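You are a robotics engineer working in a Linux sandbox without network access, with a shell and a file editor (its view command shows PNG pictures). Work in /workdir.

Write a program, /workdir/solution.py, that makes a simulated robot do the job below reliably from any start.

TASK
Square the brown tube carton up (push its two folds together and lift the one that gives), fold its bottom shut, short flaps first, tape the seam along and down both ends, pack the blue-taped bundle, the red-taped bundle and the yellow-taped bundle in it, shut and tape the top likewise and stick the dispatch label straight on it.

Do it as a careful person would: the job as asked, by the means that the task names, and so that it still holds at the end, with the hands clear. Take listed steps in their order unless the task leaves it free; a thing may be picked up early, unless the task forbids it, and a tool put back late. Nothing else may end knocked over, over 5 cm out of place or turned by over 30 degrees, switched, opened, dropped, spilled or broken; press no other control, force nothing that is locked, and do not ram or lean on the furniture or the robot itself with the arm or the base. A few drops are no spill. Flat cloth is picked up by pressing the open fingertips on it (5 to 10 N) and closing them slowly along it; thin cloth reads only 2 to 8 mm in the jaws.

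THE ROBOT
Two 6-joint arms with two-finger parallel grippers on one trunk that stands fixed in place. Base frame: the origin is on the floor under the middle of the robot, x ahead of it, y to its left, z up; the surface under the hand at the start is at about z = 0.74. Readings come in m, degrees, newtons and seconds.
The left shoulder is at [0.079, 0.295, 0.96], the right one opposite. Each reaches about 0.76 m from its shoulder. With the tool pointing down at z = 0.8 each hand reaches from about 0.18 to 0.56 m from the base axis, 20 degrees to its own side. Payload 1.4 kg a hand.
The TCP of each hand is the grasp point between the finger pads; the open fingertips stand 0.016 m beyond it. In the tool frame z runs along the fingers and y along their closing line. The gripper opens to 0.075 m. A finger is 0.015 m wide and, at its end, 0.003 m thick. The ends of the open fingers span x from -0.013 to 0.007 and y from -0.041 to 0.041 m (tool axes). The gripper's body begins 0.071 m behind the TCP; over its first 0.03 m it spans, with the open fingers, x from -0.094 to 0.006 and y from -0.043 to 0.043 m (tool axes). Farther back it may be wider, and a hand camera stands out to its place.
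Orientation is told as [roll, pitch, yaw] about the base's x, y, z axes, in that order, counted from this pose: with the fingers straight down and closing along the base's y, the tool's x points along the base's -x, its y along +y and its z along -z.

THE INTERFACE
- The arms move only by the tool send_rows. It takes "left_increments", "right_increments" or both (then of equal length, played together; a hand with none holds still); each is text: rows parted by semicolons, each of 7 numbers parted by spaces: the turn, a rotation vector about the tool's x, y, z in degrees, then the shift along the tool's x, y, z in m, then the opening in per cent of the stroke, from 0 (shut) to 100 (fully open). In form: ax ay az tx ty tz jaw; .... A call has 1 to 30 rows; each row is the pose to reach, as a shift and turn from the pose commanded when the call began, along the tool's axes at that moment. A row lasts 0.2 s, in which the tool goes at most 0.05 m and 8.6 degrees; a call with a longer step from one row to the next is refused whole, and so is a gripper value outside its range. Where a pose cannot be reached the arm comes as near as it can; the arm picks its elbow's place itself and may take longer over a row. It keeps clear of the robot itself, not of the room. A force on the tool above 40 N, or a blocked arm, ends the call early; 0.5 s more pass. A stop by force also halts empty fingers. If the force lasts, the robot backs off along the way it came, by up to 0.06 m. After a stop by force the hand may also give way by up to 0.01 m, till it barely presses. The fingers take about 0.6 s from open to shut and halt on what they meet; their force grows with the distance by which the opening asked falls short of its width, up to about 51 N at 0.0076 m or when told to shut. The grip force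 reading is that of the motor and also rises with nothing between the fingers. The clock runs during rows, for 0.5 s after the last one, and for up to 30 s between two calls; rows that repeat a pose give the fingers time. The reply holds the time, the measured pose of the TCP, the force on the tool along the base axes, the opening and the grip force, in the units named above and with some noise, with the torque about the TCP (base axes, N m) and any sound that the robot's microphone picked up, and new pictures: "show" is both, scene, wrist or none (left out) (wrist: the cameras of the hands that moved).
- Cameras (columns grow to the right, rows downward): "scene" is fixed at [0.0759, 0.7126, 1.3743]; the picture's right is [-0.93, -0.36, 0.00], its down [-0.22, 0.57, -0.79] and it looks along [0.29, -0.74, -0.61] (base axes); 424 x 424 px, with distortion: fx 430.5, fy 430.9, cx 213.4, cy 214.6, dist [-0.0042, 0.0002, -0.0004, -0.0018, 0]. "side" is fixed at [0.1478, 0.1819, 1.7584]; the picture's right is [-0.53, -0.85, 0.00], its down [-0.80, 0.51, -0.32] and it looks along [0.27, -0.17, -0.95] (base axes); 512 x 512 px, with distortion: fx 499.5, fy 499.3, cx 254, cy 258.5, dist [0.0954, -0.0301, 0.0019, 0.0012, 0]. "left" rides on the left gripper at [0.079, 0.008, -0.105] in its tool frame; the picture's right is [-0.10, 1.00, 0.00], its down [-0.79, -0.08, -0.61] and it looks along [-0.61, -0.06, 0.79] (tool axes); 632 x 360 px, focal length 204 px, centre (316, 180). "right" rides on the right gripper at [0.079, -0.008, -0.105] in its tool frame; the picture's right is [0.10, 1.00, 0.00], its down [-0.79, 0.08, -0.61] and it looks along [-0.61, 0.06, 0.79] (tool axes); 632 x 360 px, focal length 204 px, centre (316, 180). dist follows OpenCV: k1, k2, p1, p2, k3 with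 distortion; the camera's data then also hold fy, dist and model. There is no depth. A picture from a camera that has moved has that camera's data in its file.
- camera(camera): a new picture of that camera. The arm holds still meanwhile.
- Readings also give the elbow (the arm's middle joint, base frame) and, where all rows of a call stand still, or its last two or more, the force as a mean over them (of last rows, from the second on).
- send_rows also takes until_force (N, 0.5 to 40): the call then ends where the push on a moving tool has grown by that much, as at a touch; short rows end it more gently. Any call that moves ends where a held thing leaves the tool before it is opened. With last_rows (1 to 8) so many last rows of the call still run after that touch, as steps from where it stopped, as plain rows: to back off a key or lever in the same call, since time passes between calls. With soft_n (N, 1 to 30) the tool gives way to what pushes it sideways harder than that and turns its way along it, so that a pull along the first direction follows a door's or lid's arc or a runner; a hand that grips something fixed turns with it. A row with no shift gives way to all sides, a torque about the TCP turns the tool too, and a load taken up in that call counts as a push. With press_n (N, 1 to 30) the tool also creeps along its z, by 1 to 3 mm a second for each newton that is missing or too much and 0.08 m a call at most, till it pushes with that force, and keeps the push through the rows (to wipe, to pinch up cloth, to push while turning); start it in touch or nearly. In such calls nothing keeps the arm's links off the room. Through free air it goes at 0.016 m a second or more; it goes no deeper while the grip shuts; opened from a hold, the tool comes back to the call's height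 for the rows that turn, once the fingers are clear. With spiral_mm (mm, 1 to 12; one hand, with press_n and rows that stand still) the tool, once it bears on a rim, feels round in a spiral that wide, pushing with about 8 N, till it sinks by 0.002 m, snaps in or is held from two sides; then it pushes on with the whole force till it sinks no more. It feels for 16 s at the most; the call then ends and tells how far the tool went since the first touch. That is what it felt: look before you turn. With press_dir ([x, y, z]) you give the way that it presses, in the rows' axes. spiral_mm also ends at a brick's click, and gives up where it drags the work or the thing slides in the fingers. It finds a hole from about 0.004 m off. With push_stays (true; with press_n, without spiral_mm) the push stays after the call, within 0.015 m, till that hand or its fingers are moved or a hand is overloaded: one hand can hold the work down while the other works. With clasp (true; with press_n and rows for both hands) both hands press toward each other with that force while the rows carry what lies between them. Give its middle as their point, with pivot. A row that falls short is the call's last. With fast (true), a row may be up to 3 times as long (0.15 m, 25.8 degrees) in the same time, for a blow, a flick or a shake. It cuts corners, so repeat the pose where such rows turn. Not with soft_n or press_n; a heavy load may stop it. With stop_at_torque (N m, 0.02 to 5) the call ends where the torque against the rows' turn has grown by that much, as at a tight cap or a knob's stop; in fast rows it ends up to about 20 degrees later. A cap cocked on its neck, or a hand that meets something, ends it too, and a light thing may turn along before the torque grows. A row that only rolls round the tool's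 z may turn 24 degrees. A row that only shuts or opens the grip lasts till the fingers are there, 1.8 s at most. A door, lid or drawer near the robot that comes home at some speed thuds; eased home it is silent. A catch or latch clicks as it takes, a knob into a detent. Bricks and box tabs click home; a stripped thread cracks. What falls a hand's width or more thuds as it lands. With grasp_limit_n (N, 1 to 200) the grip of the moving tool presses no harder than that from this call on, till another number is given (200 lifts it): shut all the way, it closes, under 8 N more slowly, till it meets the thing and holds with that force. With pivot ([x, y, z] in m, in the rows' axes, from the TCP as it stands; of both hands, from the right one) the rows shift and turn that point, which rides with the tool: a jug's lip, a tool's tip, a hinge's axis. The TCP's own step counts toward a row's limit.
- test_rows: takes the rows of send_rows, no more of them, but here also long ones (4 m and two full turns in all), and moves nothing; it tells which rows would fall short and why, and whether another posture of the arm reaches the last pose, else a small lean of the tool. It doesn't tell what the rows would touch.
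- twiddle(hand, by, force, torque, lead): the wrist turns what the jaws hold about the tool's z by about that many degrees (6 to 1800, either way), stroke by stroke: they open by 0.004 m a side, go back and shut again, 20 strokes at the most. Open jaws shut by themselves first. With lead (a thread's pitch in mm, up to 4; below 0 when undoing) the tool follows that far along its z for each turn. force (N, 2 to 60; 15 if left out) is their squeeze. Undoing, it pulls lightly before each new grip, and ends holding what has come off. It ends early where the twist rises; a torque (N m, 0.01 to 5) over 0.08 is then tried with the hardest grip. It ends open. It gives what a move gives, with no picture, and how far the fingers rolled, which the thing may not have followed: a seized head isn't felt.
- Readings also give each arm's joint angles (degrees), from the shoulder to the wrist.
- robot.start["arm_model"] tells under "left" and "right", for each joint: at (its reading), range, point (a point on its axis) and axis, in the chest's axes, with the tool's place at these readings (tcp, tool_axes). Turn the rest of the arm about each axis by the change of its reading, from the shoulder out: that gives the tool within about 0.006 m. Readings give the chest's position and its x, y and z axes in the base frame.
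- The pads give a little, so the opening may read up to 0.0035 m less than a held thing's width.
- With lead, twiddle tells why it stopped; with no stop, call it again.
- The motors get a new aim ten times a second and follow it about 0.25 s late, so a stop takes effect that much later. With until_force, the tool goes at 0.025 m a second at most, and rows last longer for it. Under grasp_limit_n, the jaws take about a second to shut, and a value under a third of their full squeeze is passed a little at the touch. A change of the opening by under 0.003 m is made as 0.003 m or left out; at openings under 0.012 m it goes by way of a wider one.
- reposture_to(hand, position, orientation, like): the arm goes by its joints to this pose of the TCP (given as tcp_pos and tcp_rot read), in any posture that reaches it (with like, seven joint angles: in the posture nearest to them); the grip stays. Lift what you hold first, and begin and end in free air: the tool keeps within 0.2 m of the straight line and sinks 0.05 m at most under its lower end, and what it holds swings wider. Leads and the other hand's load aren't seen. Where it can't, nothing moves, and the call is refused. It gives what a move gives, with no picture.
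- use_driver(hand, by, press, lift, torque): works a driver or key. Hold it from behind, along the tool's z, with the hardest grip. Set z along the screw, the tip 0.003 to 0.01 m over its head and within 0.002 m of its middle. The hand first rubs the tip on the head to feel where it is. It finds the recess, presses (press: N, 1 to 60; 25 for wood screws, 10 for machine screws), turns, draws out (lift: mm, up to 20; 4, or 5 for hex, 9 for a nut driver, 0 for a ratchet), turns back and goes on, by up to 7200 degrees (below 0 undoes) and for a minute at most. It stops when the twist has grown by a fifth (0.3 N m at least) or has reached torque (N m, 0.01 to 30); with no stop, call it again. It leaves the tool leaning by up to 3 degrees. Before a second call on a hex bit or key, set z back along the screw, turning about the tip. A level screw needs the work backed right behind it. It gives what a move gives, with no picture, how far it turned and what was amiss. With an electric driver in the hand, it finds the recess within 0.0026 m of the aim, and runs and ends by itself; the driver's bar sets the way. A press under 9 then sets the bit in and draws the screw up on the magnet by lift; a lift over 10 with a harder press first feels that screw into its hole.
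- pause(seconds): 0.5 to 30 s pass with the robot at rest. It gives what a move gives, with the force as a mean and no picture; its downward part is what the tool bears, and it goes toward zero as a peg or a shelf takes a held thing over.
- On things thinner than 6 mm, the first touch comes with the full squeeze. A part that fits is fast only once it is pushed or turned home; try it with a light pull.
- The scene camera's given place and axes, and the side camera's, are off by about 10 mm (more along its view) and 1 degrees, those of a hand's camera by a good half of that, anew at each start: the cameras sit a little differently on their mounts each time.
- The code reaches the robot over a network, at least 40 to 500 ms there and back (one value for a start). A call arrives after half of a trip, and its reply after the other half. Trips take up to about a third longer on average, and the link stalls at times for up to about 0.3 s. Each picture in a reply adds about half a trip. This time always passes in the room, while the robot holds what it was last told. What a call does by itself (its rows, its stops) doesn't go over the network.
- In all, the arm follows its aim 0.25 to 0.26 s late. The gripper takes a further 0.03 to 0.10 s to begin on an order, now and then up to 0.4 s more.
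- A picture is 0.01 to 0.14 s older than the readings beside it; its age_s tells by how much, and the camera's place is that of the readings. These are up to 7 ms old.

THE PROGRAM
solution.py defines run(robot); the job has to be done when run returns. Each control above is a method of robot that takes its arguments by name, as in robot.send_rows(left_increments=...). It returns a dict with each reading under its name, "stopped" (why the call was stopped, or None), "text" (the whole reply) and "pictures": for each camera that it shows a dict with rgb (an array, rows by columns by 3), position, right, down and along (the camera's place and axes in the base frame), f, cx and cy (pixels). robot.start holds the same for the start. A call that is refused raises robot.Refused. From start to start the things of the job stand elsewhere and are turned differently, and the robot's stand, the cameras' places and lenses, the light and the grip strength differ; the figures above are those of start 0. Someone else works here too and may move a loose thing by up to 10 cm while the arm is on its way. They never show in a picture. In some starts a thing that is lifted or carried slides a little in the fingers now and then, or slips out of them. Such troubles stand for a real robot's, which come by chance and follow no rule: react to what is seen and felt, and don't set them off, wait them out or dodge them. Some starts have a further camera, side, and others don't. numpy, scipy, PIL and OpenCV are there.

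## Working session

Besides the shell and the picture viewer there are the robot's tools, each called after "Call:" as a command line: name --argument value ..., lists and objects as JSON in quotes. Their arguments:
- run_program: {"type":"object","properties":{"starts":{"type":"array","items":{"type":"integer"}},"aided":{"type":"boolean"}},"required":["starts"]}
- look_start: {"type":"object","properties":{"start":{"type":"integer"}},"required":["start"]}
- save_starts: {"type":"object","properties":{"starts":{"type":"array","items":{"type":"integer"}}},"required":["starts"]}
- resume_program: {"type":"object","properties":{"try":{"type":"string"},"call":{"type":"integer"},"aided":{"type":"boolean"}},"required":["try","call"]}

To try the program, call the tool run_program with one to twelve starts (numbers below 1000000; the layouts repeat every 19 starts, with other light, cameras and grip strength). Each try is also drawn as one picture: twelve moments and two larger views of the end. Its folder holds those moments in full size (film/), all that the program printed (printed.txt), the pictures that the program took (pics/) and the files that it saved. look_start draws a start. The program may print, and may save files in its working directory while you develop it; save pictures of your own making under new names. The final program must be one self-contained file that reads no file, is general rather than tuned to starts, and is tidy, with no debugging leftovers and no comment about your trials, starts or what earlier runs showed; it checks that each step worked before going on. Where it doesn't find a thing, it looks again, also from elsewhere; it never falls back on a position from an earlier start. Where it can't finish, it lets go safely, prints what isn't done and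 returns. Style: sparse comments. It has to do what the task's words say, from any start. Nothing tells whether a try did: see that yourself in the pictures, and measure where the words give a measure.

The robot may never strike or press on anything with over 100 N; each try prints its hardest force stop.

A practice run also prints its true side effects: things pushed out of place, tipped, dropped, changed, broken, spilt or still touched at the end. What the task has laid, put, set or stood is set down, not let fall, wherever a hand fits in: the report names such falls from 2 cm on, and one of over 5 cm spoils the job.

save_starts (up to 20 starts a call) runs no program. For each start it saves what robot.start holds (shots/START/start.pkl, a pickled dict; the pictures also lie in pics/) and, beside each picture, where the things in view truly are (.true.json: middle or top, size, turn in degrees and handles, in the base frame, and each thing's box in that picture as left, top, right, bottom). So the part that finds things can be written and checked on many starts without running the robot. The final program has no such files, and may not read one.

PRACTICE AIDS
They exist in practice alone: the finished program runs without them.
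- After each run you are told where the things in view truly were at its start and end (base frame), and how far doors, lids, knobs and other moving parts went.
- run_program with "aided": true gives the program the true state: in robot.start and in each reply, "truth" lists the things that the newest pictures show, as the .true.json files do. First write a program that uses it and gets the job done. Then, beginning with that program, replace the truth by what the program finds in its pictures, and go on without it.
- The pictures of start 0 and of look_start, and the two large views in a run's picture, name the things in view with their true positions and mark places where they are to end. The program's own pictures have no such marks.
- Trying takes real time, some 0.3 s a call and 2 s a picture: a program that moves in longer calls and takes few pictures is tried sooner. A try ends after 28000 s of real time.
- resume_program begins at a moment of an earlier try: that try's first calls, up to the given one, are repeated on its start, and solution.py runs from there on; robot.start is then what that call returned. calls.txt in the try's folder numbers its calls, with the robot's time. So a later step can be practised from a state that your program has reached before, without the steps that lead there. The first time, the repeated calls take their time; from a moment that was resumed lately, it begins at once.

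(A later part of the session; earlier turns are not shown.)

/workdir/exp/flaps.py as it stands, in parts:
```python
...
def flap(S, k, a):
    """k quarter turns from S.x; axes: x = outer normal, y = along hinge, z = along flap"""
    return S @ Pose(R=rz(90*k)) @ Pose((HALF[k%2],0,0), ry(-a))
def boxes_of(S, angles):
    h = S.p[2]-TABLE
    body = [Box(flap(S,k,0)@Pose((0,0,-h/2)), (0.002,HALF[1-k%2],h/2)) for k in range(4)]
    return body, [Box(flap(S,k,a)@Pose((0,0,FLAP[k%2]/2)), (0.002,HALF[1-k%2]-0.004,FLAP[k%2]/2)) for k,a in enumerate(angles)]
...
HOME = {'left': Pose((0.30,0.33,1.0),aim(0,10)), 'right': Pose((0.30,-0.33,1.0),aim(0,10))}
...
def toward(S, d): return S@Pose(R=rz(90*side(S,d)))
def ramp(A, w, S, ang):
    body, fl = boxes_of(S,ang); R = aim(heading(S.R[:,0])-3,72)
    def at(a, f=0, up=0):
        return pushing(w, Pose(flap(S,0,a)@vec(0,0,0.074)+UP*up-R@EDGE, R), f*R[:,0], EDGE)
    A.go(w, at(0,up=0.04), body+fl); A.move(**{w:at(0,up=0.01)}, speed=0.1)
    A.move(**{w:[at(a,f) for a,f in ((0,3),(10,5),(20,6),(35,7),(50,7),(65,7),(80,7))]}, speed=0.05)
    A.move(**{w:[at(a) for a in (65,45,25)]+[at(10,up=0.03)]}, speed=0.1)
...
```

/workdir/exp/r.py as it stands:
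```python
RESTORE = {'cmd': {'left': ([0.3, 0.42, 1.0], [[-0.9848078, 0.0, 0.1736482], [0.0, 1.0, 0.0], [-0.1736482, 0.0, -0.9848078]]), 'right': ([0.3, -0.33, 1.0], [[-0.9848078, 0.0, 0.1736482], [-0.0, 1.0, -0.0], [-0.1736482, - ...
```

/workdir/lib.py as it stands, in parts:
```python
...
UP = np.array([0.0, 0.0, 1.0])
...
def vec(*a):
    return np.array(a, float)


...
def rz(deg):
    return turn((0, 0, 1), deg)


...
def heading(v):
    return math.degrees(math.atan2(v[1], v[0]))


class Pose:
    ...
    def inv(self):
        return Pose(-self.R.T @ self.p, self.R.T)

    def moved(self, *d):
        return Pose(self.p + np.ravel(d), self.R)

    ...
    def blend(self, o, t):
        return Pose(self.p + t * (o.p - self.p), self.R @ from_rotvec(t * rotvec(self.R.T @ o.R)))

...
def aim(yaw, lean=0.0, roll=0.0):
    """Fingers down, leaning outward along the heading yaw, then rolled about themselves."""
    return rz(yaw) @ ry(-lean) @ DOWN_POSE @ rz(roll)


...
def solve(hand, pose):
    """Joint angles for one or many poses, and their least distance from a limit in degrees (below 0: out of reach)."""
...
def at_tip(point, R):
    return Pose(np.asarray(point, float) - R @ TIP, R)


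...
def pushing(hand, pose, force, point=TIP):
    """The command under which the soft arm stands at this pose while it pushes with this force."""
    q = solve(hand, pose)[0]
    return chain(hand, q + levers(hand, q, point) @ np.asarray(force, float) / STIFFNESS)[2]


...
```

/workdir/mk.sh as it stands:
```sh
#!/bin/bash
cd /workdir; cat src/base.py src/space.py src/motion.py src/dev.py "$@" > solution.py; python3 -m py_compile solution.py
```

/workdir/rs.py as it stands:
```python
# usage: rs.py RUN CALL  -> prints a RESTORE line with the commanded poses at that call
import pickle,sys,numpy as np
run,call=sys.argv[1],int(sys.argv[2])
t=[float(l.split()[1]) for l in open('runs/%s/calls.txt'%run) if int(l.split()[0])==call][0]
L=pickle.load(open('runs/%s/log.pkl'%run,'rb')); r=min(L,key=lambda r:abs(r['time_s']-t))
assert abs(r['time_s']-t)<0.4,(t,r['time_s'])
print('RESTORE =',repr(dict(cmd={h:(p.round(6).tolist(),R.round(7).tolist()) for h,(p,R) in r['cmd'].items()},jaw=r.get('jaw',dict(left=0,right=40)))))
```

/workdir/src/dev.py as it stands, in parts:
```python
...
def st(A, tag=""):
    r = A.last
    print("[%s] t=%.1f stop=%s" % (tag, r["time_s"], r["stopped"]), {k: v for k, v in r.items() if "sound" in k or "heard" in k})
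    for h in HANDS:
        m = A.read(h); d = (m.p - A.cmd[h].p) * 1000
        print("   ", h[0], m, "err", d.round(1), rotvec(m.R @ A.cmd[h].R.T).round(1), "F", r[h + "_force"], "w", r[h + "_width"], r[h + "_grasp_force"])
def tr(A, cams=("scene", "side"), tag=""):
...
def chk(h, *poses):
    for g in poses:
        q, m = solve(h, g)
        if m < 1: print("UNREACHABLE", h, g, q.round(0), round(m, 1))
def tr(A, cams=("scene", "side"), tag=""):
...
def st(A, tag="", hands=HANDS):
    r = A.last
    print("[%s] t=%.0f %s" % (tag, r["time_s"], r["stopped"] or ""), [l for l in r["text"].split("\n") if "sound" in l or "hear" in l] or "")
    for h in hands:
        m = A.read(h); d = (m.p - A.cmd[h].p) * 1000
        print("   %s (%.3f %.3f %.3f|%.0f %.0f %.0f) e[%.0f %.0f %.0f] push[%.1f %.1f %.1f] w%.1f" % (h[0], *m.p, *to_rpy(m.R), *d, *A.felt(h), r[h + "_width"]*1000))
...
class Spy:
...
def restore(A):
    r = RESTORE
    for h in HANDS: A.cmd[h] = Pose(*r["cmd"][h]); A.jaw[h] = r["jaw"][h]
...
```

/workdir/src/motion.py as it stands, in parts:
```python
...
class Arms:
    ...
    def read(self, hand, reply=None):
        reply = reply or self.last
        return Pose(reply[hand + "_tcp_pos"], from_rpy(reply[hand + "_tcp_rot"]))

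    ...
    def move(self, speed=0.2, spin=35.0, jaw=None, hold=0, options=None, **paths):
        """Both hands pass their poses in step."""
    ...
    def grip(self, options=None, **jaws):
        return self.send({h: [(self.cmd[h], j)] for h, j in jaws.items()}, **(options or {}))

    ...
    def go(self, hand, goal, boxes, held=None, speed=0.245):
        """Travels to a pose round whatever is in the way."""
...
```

Call:
resume_program --try "076_start5" --call 294 --aided true

```text
start 5: the program ran to its end; ended at 605 s after 67 calls; force stops 0; side effects: none; picture: runs/078_start5/film.png
truly, at the start (base frame, m): brown tube carton middle [0.46, -0.09, 0.742], turned -90.0 degrees; blue-taped bundle middle [0.435, 0.068, 0.758], turned 86.0 degrees; brown tube carton inside top [0.415, -0.09, 0.823], turned -90.0 degrees; red-taped bundle middle [0.426, 0.141, 0.758], turned -94.0 degrees; yellow-taped bundle middle [0.574, 0.281, 0.758], turned -51.0 degrees; dispatch label middle [0.685, -0.3, 0.815], turned -90.0 degrees; brown tube carton front bottom flap middle [0.369, -0.09, 0.742], turned to 0.0 degrees (shut 90.0, open 0.0); brown tube carton left bottom flap middle [0.373, -0.05, 0.748], turned to 0.0 degrees (shut 90.0, open 0.0); brown tube carton back bottom flap middle [0.369, -0.25, 0.751], turned to 0.0 degrees (shut 90.0, open 0.0); brown tube carton left wall middle [0.46, -0.05, 0.748], turned to 2.0 degrees (shut 90.0, open 0.0); brown tube carton back wall middle [0.46, -0.25, 0.751], turned to 178.0 degrees (shut 90.0, open 0.0); brown tube carton front top flap middle [0.551, -0.09, 0.742], turned to 0.0 degrees (shut 90.0, open 0.0); brown tube carton left top flap middle [0.547, -0.05, 0.748], turned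 to 0.0 degrees (shut 90.0, open 0.0); brown tube carton back top flap middle [0.551, -0.25, 0.751], turned to 0.0 degrees (shut 90.0, open 0.0); leaflet middle [0.0, 0.799, 0.873], turned 0.0 degrees
truly, at the end (base frame, m): brown tube carton middle [0.317, 0.052, 0.792], turned 89.0 degrees; blue-taped bundle middle [0.349, 0.048, 0.765], turned -1.0 degrees; brown tube carton inside top [0.399, 0.051, 0.748], turned 89.0 degrees; red-taped bundle middle [0.445, 0.048, 0.765], turned 180.0 degrees; yellow-taped bundle middle [0.397, 0.049, 0.765], turned 179.0 degrees; dispatch label middle [0.685, -0.3, 0.815], turned -90.0 degrees; brown tube carton front top flap middle [0.317, 0.052, 0.884], turned to -0.0 degrees (shut 90.0, open 0.0); brown tube carton back top flap middle [0.482, 0.044, 0.884], turned to -1.4 degrees (shut 90.0, open 0.0); brown tube carton left top flap middle [0.397, -0.075, 0.88], turned to -1.5 degrees (shut 90.0, open 0.0); brown tube carton right top flap middle [0.401, 0.17, 0.88], turned to 0.0 degrees (shut 90.0, open 0.0); brown tube carton back wall middle [0.481, 0.044, 0.792], turned to 88.1 degrees (shut 90.0, open 0.0); brown tube carton left wall middle [0.397, -0.073, 0.792], turned to 91.9 degrees (shut 90.0, open 0.0); brown tube carton right wall middle [0.401, 0.17, 0.792], turned to 91.9 degrees (shut 90.0, open 0.0); brown tube carton front bottom flap middle [0.358, 0.052, 0.742], turned to 90.0 degrees (shut 90.0, open 0.0); brown tube carton back bottom flap middle [0.44, 0.045, 0.742], turned to 89.9 degrees (shut 90.0, open 0.0); brown tube carton left bottom flap middle [0.399, -0.033, 0.745], turned to 89.7 degrees (shut 90.0, open 0.0)
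truly, parts that move: brown tube carton front bottom flap turns from 90 (shut) to 0 (open) degrees: 0 at the start, 0 to 90 on the way, 90 at the end; brown tube carton left bottom flap turns from 90 (shut) to 0 (open) degrees: 0 at the start, 0 to 89.7 on the way, 89.7 at the end; brown tube carton back bottom flap turns from 90 (shut) to 0 (open) degrees: 0 at the start, 0 to 89.9 on the way, 89.9 at the end; brown tube carton left wall turns from 90 (shut) to 0 (open) degrees: 2 at the start, 2 to 92 on the way, 91.9 at the end; brown tube carton back wall turns from 90 (shut) to 0 (open) degrees: 178 at the start, 88 to 178 on the way, 88.1 at the end; brown tube carton front top flap turns from 90 (shut) to 0 (open) degrees: 0 at the start, 0 to 0 on the way, -0 at the end; brown tube carton left top flap turns from 90 (shut) to 0 (open) degrees: 0 at the start, -1.5 to 0.1 on the way, -1.5 at the end; brown tube carton back top flap turns from 90 (shut) to 0 (open) degrees: 0 at the start, -1.5 to 1.1 on the way, -1.4 at the end
blue [0.37, 0.31, 0.758] 90.0 (0.3960 0.0540 0.8480 | 180.0 -0.0 -91.0)
[got] t=504  
   l (0.368 0.310 0.767|0 0 0) e[-0 0 1] push[0.0 0.1 -0.5] w38.3
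top [0.395, 0.035, 1.0] -1.0 18 [0.3949 0.0375 0.999 ]
[in] t=518  
   l (0.352 0.055 0.799|-16 -0 -91) e[1 -1 -6] push[-0.1 -0.1 4.0] w38.3
[down] t=520  
   l (0.355 0.052 0.778|-16 -0 -91) e[3 -2 1] push[-0.5 0.3 -0.6] w38.3
red [0.368, 0.38, 0.758] -90.0 (0.3990 0.0510 0.8480 | 180.0 -0.0 -91.0)
[got] t=535  
   l (0.367 0.380 0.766|-0 0 0) e[0 -0 1] push[-0.1 0.1 -0.3] w38.3
top [0.397, 0.031, 1.0] 179.0 18 [0.3975 0.0344 0.9979]
[in] t=548  
   l (0.445 0.049 0.801|18 -0 -91) e[-8 1 -8] push[0.8 0.2 1.8] w38.3
[down] t=550  
   l (0.439 0.053 0.773|16 -0 -91) e[-4 2 -4] push[0.2 0.0 1.5] w38.3
yellow [0.58, 0.309, 0.758] -67.0 (0.3990 0.0510 0.8480 | 180.0 -0.0 -91.0)
[got] t=568  
   l (0.579 0.309 0.767|1 -25 23) e[0 -1 2] push[0.4 -0.1 -0.9] w38.3
[got] t=583  
   l (0.412 0.318 0.767|-0 0 1) e[-2 -1 -2] push[0.2 0.2 1.2] w38.3
top [0.399, 0.03, 0.998] 179.0 18 [0.3987 0.0325 0.9981]
[in] t=598  
   l (0.400 0.051 0.800|0 -0 -91) e[-4 1 -6] push[-0.1 0.2 3.7] w38.3
[down] t=599  
   l (0.396 0.052 0.775|-0 -0 -91) e[-3 1 -2] push[0.2 0.0 1.1] w38.3
[('blue-taped bundle', [0.349, 0.048, 0.765], -1.0, 0), ('red-taped bundle', [0.445, 0.048, 0.765], 180.0, 0), ('yellow-taped bundle', [0.397, 0.049, 0.765], 179.0, 0)]
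   T  ([0.317, 0.052, 0.792], 89.0, 90) [0.399, 0.051, 0.748] kb=90 kt=-1 kw=88 fb=90 ft=-0 lb=90 lt=-2 lw=92 rt=0 rw=92
```

```bash
cd /workdir
C=$(grep send_rows runs/078_start5/calls.txt | tail -1 | cut -d' ' -f1); echo $C; python3 rs.py 078_start5 $C > exp/r.py; cat > exp/x.py <<'E'
def top(A, d):
    T = tr(A,('scene','side')); c = T['brown tube carton inside']
    return toward(Pose((*c['top'][:2],0.8455), rz(c['yaw'])), d), T
def run(robot):
    robot = Spy(robot); A = Arms(robot); restore(A)
    S,_ = top(A, vec(0,-1,0)); A.grip(left=0,right=0)
    ramp(A,'left',S,[0]*4); S,_ = top(A, vec(0,1,0)); body, fl = boxes_of(S,[0,0,50,0])
    A.go('left',HOME['left'].moved(0,0.08,0),body+fl)
    ramp(A,'right',S,[0,0,50,0]); S,_ = top(A, vec(0,1,0))
    A.grip(left=40); u = S.R[:,0]
    body, fl = boxes_of(S,[50,0,45,0]); n = flap(S,3,0).R[:,0]
    def hold(a, lean, f=0, out=0, r=0.058):
        F = flap(S,2,a); R = aim(heading(u), lean); g = Pose(F@vec(0.002+out,0,r)-n*0.015-R@LENS, R); chk('right',g)
        return pushing('right', g, -f*F.R[:,0], LENS)
    best = max((min(solve('left',flap(S,3,a)@flap(S,3,0).inv()@at_tip(flap(S,3,0)@vec(0,0,0.058)+u*0.088+UP*up, aim(heading(-u),l)))[1] for a,up in ((0,0.045),(0,0),(40,0),(75,0))),l) for l in range(54,86,3)); print(best)
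    G = flap(S,3,0).inv()@at_tip(flap(S,3,0)@vec(0,0,0.058)+u*0.088, aim(heading(-u),best[1]))
    A.go('right', hold(40,72,out=0.035), body+fl)
    A.go('left', (flap(S,3,0)@G).moved(0,0,0.045), body+fl); A.move(left=flap(S,3,0)@G, speed=0.06); A.grip(left=0, options=dict(grasp_limit_n=200)); st(A,'pinch'); tr(A,('side',))
    for ws in (((40,72,0),(55,75,3),(70,78,4),(85,78,4)),((90,62,4),),((95,46,5),),((100,40,5),)):
        A.move(right=[hold(*w) for w in ws], speed=0.05, spin=20); T=tr(A,('side',))
    for aa in ((0,10,20),(30,40)):
        A.move(left=[pushing('left',flap(S,3,a)@G,(0,0,-7)) for a in aa], speed=0.05, spin=20); tr(A,('side',))
    A.move(right=[hold(90,46).moved(0,0,0.03).moved(-n*0.015),hold(90,46).moved(-u*0.05-n*0.03+UP*0.1)], speed=0.1); tr(A,('side',))
    A.move(left=[pushing('left',flap(S,3,a)@G,(0,0,-7)) for a in (50,60,70,80)], speed=0.05, spin=20); st(A,'80',['left']); tr(A,('side',))
    body, fl = boxes_of(S,[90,0,90,80])
    A.go('right', Pose((0.36,-0.42,1.0),aim(0,10)), body+fl)
    E = Pose((0.45,-0.04,S.p[2]), rz(150))
    A.move(left=[pushing('left',flap(S,3,a)@G,(0,0,-f)) for a,f in ((65,5),(50,3))], speed=0.06); tr(A,('side',))
    for ts in ((0.17,0.33,0.5),(0.67,0.83,1)):
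        A.move(left=[pushing('left',flap(S.blend(E,t),3,50)@G,(0,0,-2.5)) for t in ts], speed=0.06, spin=20); st(A,'yawed',['left']); tr(A,('side',))
E
./mk.sh exp/r.py exp/flaps.py exp/turn.py exp/x.py
```

```text
356
```

Call:
resume_program --try "078_start5" --call 356 --aided true

```text
start 5: the program crashed; ended at 640 s after 16 calls; force stops 0; side effects: none; picture: runs/079_start5/film.png
truly, at the start (base frame, m): brown tube carton middle [0.46, -0.09, 0.742], turned -90.0 degrees; blue-taped bundle middle [0.435, 0.068, 0.758], turned 86.0 degrees; brown tube carton inside top [0.415, -0.09, 0.823], turned -90.0 degrees; red-taped bundle middle [0.426, 0.141, 0.758], turned -94.0 degrees; yellow-taped bundle middle [0.574, 0.281, 0.758], turned -51.0 degrees; dispatch label middle [0.685, -0.3, 0.815], turned -90.0 degrees; brown tube carton front bottom flap middle [0.369, -0.09, 0.742], turned to 0.0 degrees (shut 90.0, open 0.0); brown tube carton left bottom flap middle [0.373, -0.05, 0.748], turned to 0.0 degrees (shut 90.0, open 0.0); brown tube carton back bottom flap middle [0.369, -0.25, 0.751], turned to 0.0 degrees (shut 90.0, open 0.0); brown tube carton left wall middle [0.46, -0.05, 0.748], turned to 2.0 degrees (shut 90.0, open 0.0); brown tube carton back wall middle [0.46, -0.25, 0.751], turned to 178.0 degrees (shut 90.0, open 0.0); brown tube carton front top flap middle [0.551, -0.09, 0.742], turned to 0.0 degrees (shut 90.0, open 0.0); brown tube carton left top flap middle [0.547, -0.05, 0.748], turned to 0.0 degrees (shut 90.0, open 0.0); brown tube carton back top flap middle [0.551, -0.25, 0.751], turned to 0.0 degrees (shut 90.0, open 0.0); leaflet middle [0.0, 0.799, 0.873], turned 0.0 degrees
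truly, at the end (base frame, m): brown tube carton middle [0.317, 0.053, 0.792], turned 89.0 degrees; blue-taped bundle middle [0.349, 0.048, 0.765], turned -1.0 degrees; red-taped bundle middle [0.445, 0.048, 0.765], turned 180.0 degrees; yellow-taped bundle middle [0.397, 0.05, 0.765], turned 179.0 degrees; dispatch label middle [0.685, -0.3, 0.815], turned -90.0 degrees; brown tube carton right top flap middle [0.399, 0.138, 0.863], turned to 53.8 degrees (shut 90.0, open 0.0); brown tube carton right wall middle [0.401, 0.17, 0.792], turned to 91.9 degrees (shut 90.0, open 0.0); brown tube carton front top flap middle [0.317, 0.053, 0.884], turned to -0.0 degrees (shut 90.0, open 0.0); brown tube carton back top flap middle [0.482, 0.045, 0.884], turned to -1.4 degrees (shut 90.0, open 0.0); brown tube carton back wall middle [0.481, 0.045, 0.792], turned to 88.1 degrees (shut 90.0, open 0.0); brown tube carton left top flap middle [0.399, -0.046, 0.87], turned to 41.3 degrees (shut 90.0, open 0.0); brown tube carton front bottom flap middle [0.358, 0.052, 0.742], turned to 90.0 degrees (shut 90.0, open 0.0); brown tube carton left bottom flap middle [0.399, -0.033, 0.745], turned to 89.7 degrees (shut 90.0, open 0.0); brown tube carton left wall middle [0.397, -0.073, 0.792], turned to 91.9 degrees (shut 90.0, open 0.0); slotted rotor middle [0.072, 0.614, 0.785], turned 0.0 degrees
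truly, parts that move: brown tube carton front bottom flap turns from 90 (shut) to 0 (open) degrees: 0 at the start, 0 to 90 on the way, 90 at the end; brown tube carton left bottom flap turns from 90 (shut) to 0 (open) degrees: 0 at the start, 0 to 89.7 on the way, 89.7 at the end; brown tube carton back bottom flap turns from 90 (shut) to 0 (open) degrees: 0 at the start, 0 to 90 on the way, 90 at the end; brown tube carton left wall turns from 90 (shut) to 0 (open) degrees: 2 at the start, 2 to 92 on the way, 91.9 at the end; brown tube carton back wall turns from 90 (shut) to 0 (open) degrees: 178 at the start, 88 to 178 on the way, 88.1 at the end; brown tube carton front top flap turns from 90 (shut) to 0 (open) degrees: 0 at the start, 0 to 0 on the way, -0 at the end; brown tube carton left top flap turns from 90 (shut) to 0 (open) degrees: 0 at the start, -1.5 to 92.2 on the way, 41.3 at the end; brown tube carton back top flap turns from 90 (shut) to 0 (open) degrees: 0 at the start, -1.5 to 1.1 on the way, -1.4 at the end
   T  ([0.317, 0.052, 0.792], 89.0, 90) [0.399, 0.051, 0.748] kb=90 kt=-1 kw=88 fb=90 ft=-0 lb=90 lt=-2 lw=92 rt=0 rw=92
   T  ([0.317, 0.052, 0.792], 89.0, 90) [0.399, 0.051, 0.748] kb=90 kt=-1 kw=88 fb=90 ft=-0 lb=90 lt=46 lw=92 rt=0
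   T  ([0.317, 0.053, 0.792], 89.0, 90) None kb=90 kt=-1 kw=88 fb=90 ft=-0 lb=90 lt=41 lw=92 rb=90 rt=54 rw=92
Traceback (most recent call last):
  File "solution.py", line 602, in run
    ramp(A,'right',S,[0,0,50,0]); S,_ = top(A, vec(0,1,0))
                                        ~~~^^^^^^^^^^^^^^^
  File "solution.py", line 595, in top
    T = tr(A,('scene','side')); c = T['brown tube carton inside']
                                    ~^^^^^^^^^^^^^^^^^^^^^^^^^^^^
KeyError: 'brown tube carton inside'
```

```bash
cd /workdir; C=$(grep send_rows runs/079_start5/calls.txt | tail -1 | cut -d' ' -f1); echo $C; python3 rs.py 079_start5 $C > exp/r.py; python3 - <<'E'
s=open('exp/x.py').read()
a=s.index("    S,_ = top(A, vec(0,-1,0))"); b=s.index("    A.grip(left=40); u")
s=s[:a]+"    S = Pose((0.399,0.0505,0.8455), rz(89))\n"+s[b:]
open('exp/x.py','w').write(s)
E
./mk.sh exp/r.py exp/flaps.py exp/turn.py exp/x.py
```

```text
370
```

Call:
resume_program --try "079_start5" --call 370 --aided true

```text
start 5: the program ran to its end; ended at 681 s after 29 calls; force stops 0; side effects: tube carton back top is still touched; picture: runs/080_start5/film.png
truly, at the start (base frame, m): brown tube carton middle [0.46, -0.09, 0.742], turned -90.0 degrees; blue-taped bundle middle [0.435, 0.068, 0.758], turned 86.0 degrees; brown tube carton inside top [0.415, -0.09, 0.823], turned -90.0 degrees; red-taped bundle middle [0.426, 0.141, 0.758], turned -94.0 degrees; yellow-taped bundle middle [0.574, 0.281, 0.758], turned -51.0 degrees; dispatch label middle [0.685, -0.3, 0.815], turned -90.0 degrees; brown tube carton front bottom flap middle [0.369, -0.09, 0.742], turned to 0.0 degrees (shut 90.0, open 0.0); brown tube carton left bottom flap middle [0.373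, -0.05, 0.748], turned to 0.0 degrees (shut 90.0, open 0.0); brown tube carton back bottom flap middle [0.369, -0.25, 0.751], turned to 0.0 degrees (shut 90.0, open 0.0); brown tube carton left wall middle [0.46, -0.05, 0.748], turned to 2.0 degrees (shut 90.0, open 0.0); brown tube carton back wall middle [0.46, -0.25, 0.751], turned to 178.0 degrees (shut 90.0, open 0.0); brown tube carton front top flap middle [0.551, -0.09, 0.742], turned to 0.0 degrees (shut 90.0, open 0.0); brown tube carton left top flap middle [0.547, -0.05, 0.748], turned to 0.0 degrees (shut 90.0, open 0.0); brown tube carton back top flap middle [0.551, -0.25, 0.751], turned to 0.0 degrees (shut 90.0, open 0.0); leaflet middle [0.0, 0.799, 0.873], turned 0.0 degrees
truly, at the end (base frame, m): brown tube carton middle [0.387, -0.109, 0.792], turned 146.0 degrees; blue-taped bundle middle [0.408, -0.085, 0.765], turned 55.0 degrees; red-taped bundle middle [0.461, -0.005, 0.765], turned -124.0 degrees; yellow-taped bundle middle [0.433, -0.044, 0.765], turned -124.0 degrees; dispatch label middle [0.685, -0.3, 0.815], turned -90.0 degrees; brown tube carton right top flap middle [0.367, 0.001, 0.842], turned to 85.7 degrees (shut 90.0, open 0.0); brown tube carton right wall middle [0.335, 0.025, 0.792], turned to 91.9 degrees (shut 90.0, open 0.0); brown tube carton back top flap middle [0.466, -0.003, 0.868], turned to 51.6 degrees (shut 90.0, open 0.0); brown tube carton right bottom flap middle [0.367, 0.001, 0.745], turned to 89.7 degrees (shut 90.0, open 0.0); brown tube carton back wall middle [0.484, 0.023, 0.792], turned to 88.1 degrees (shut 90.0, open 0.0); brown tube carton front top flap middle [0.387, -0.109, 0.884], turned to -0.1 degrees (shut 90.0, open 0.0); brown tube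 carton back bottom flap middle [0.461, -0.01, 0.742], turned to 90.0 degrees (shut 90.0, open 0.0); brown tube carton front bottom flap middle [0.41, -0.075, 0.742], turned to 90.0 degrees (shut 90.0, open 0.0); brown tube carton left top flap middle [0.504, -0.087, 0.84], turned to 88.7 degrees (shut 90.0, open 0.0); brown tube carton left bottom flap middle [0.504, -0.087, 0.745], turned to 89.7 degrees (shut 90.0, open 0.0); brown tube carton left wall middle [0.536, -0.111, 0.792], turned to 91.9 degrees (shut 90.0, open 0.0)
truly, parts that move: brown tube carton front bottom flap turns from 90 (shut) to 0 (open) degrees: 0 at the start, 0 to 90 on the way, 90 at the end; brown tube carton left bottom flap turns from 90 (shut) to 0 (open) degrees: 0 at the start, 0 to 89.7 on the way, 89.7 at the end; brown tube carton back bottom flap turns from 90 (shut) to 0 (open) degrees: 0 at the start, 0 to 90 on the way, 90 at the end; brown tube carton left wall turns from 90 (shut) to 0 (open) degrees: 2 at the start, 2 to 91.9 on the way, 91.9 at the end; brown tube carton back wall turns from 90 (shut) to 0 (open) degrees: 178 at the start, 88.1 to 178 on the way, 88.1 at the end; brown tube carton front top flap turns from 90 (shut) to 0 (open) degrees: 0 at the start, -0.1 to 0 on the way, -0.1 at the end; brown tube carton left top flap turns from 90 (shut) to 0 (open) degrees: 0 at the start, -1.5 to 92.2 on the way, 88.7 at the end; brown tube carton back top flap turns from 90 (shut) to 0 (open) degrees: 0 at the start, -1.4 to 78.6 on the way, 51.6 at the end
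(np.float64(7.375009213196094), 78)
[pinch] t=650  
   l (0.484 0.155 0.905|2 -78 -93) e[2 2 -0] push[-0.3 -0.6 -0.1] w2.6
   r (0.385 0.065 0.961|0 -72 89) e[1 3 -1] push[-0.8 -2.6 1.6] w0.0
   T  ([0.316, 0.052, 0.792], 89.0, 90) [0.398, 0.051, 0.748] kb=90 kt=1 kw=88 fb=90 ft=-0 lt=41 lw=92 rb=90 rt=54 rw=92
   T  ([0.316, 0.052, 0.792], 89.0, 90) [0.398, 0.051, 0.748] kb=90 kt=1 kw=88 fb=90 ft=-0 lt=86 lw=92 rb=90 rt=54 rw=92
   T  ([0.316, 0.052, 0.792], 89.0, 90) [0.398, 0.051, 0.748] kb=90 kt=1 kw=88 fb=90 ft=-0 lb=90 lt=84 rb=90 rt=62 rw=92
   T  ([0.316, 0.052, 0.792], 89.0, 90) [0.398, 0.051, 0.748] kb=90 kt=1 kw=88 fb=90 ft=-0 lb=90 lt=84 rb=90 rt=108 rw=92
   T  ([0.316, 0.052, 0.792], 89.0, 90) [0.398, 0.051, 0.748] kb=90 kt=1 kw=88 fb=90 ft=-0 lb=90 lt=89 rb=90 rt=128 rw=92
   T  ([0.316, 0.052, 0.792], 89.0, 90) [0.398, 0.051, 0.748] kb=90 kt=20 kw=88 fb=90 ft=-0 lb=90 lt=89 rb=90 rt=128 rw=92
   T  ([0.316, 0.052, 0.792], 89.0, 90) [0.398, 0.051, 0.748] kb=90 kt=40 kw=88 fb=90 ft=-0 lb=90 lt=89 rb=90 rt=129 rw=92
   T  ([0.316, 0.052, 0.792], 89.0, 90) [0.398, 0.051, 0.748] kb=90 kt=40 kw=88 fb=90 ft=-0 lt=88 lw=92 rb=90 rt=84 rw=92
[80] t=670  
   l (0.427 0.157 0.849|87 -12 -167) e[10 1 20] push[-0.6 -0.3 -3.1] w2.6
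   T  ([0.316, 0.052, 0.792], 89.0, 90) [0.398, 0.051, 0.748] kb=90 kt=79 kw=88 fb=90 ft=-0 lt=89 lw=92 rb=90 rt=89 rw=92
   T  ([0.316, 0.052, 0.792], 89.0, 90) [0.398, 0.051, 0.748] kb=90 kt=51 kw=88 fb=90 ft=-0 lb=90 lt=89 rb=90 rt=86 rw=92
[yawed] t=678  
   l (0.398 0.113 0.874|77 -40 -135) e[-0 -4 10] push[3.5 -0.6 -2.1] w2.6
   T  ([0.332, -0.032, 0.792], 116.0, 90) [0.406, 0.004, 0.748] kb=90 kt=49 kw=88 fb=90 ft=-0 lb=90 lt=89 rb=90 rt=85 rw=92
[yawed] t=681  
   l (0.373 0.045 0.873|78 -37 -105) e[-1 -3 5] push[0.8 1.2 -1.2] w2.6
   T  ([0.387, -0.109, 0.792], 146.0, 90) [0.433, -0.041, 0.748] kb=90 kt=52 kw=88 fb=90 ft=-0 lb=90 lt=89 rb=90 rt=86 rw=92
```

```bash
cd /workdir; ls; ls exp src runs | head -150
```

```text
__pycache__
crop.py
exp
fitk.py
lib.py
mk.sh
mont.py
pics
plan.py
rs.py
runs
shots
solution.py
src
start0
t.py
tl.py
v
exp:
e1.py
e2.py
e3.py
e4.py
e5.py
e6.py
e7.py
e8.py
e9.py
f1.py
f2.py
f3.py
f4.py
flaps.py
g1.py
g2.py
g3.py
r.py
sq.py
stand.py
t1.py
t2.py
turn.py
up.py
up2.py
up3.py
up4.py
up5.py
x.py

runs:
002_start11
003_start8
004_start17
005_start17
006_start17
007_start17
008_start17
009_start17
010_start17
011_start17
012_start17
013_start17
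014_start9
015_start9
016_start9
017_start5
018_start5
019_start5
020_start5
021_start5
022_start5
023_start5
024_start5
025_start5
026_start5
027_start5
028_start5
029_start5
030_start1
031_start4
032_start4
033_start4
034_start4
035_start4
036_start5
037_start5
038_start5
039_start5
040_start5
041_start5
042_start5
043_start5
044_start5
045_start5
046_start5
047_start5
048_start5
049_start5
050_start5
051_start5
052_start5
053_start5
054_start5
055_start5
056_start5
057_start5
058_start5
059_start5
060_start5
061_start5
062_start5
063_start5
064_start5
065_start5
066_start5
067_start5
068_start5
069_start5
070_start5
071_start5
072_start5
073_start5
074_start5
075_start5
076_start5
077_start5
078_start5
079_start5
080_start5

src:
base.py
dev.py
motion.py
space.py
```

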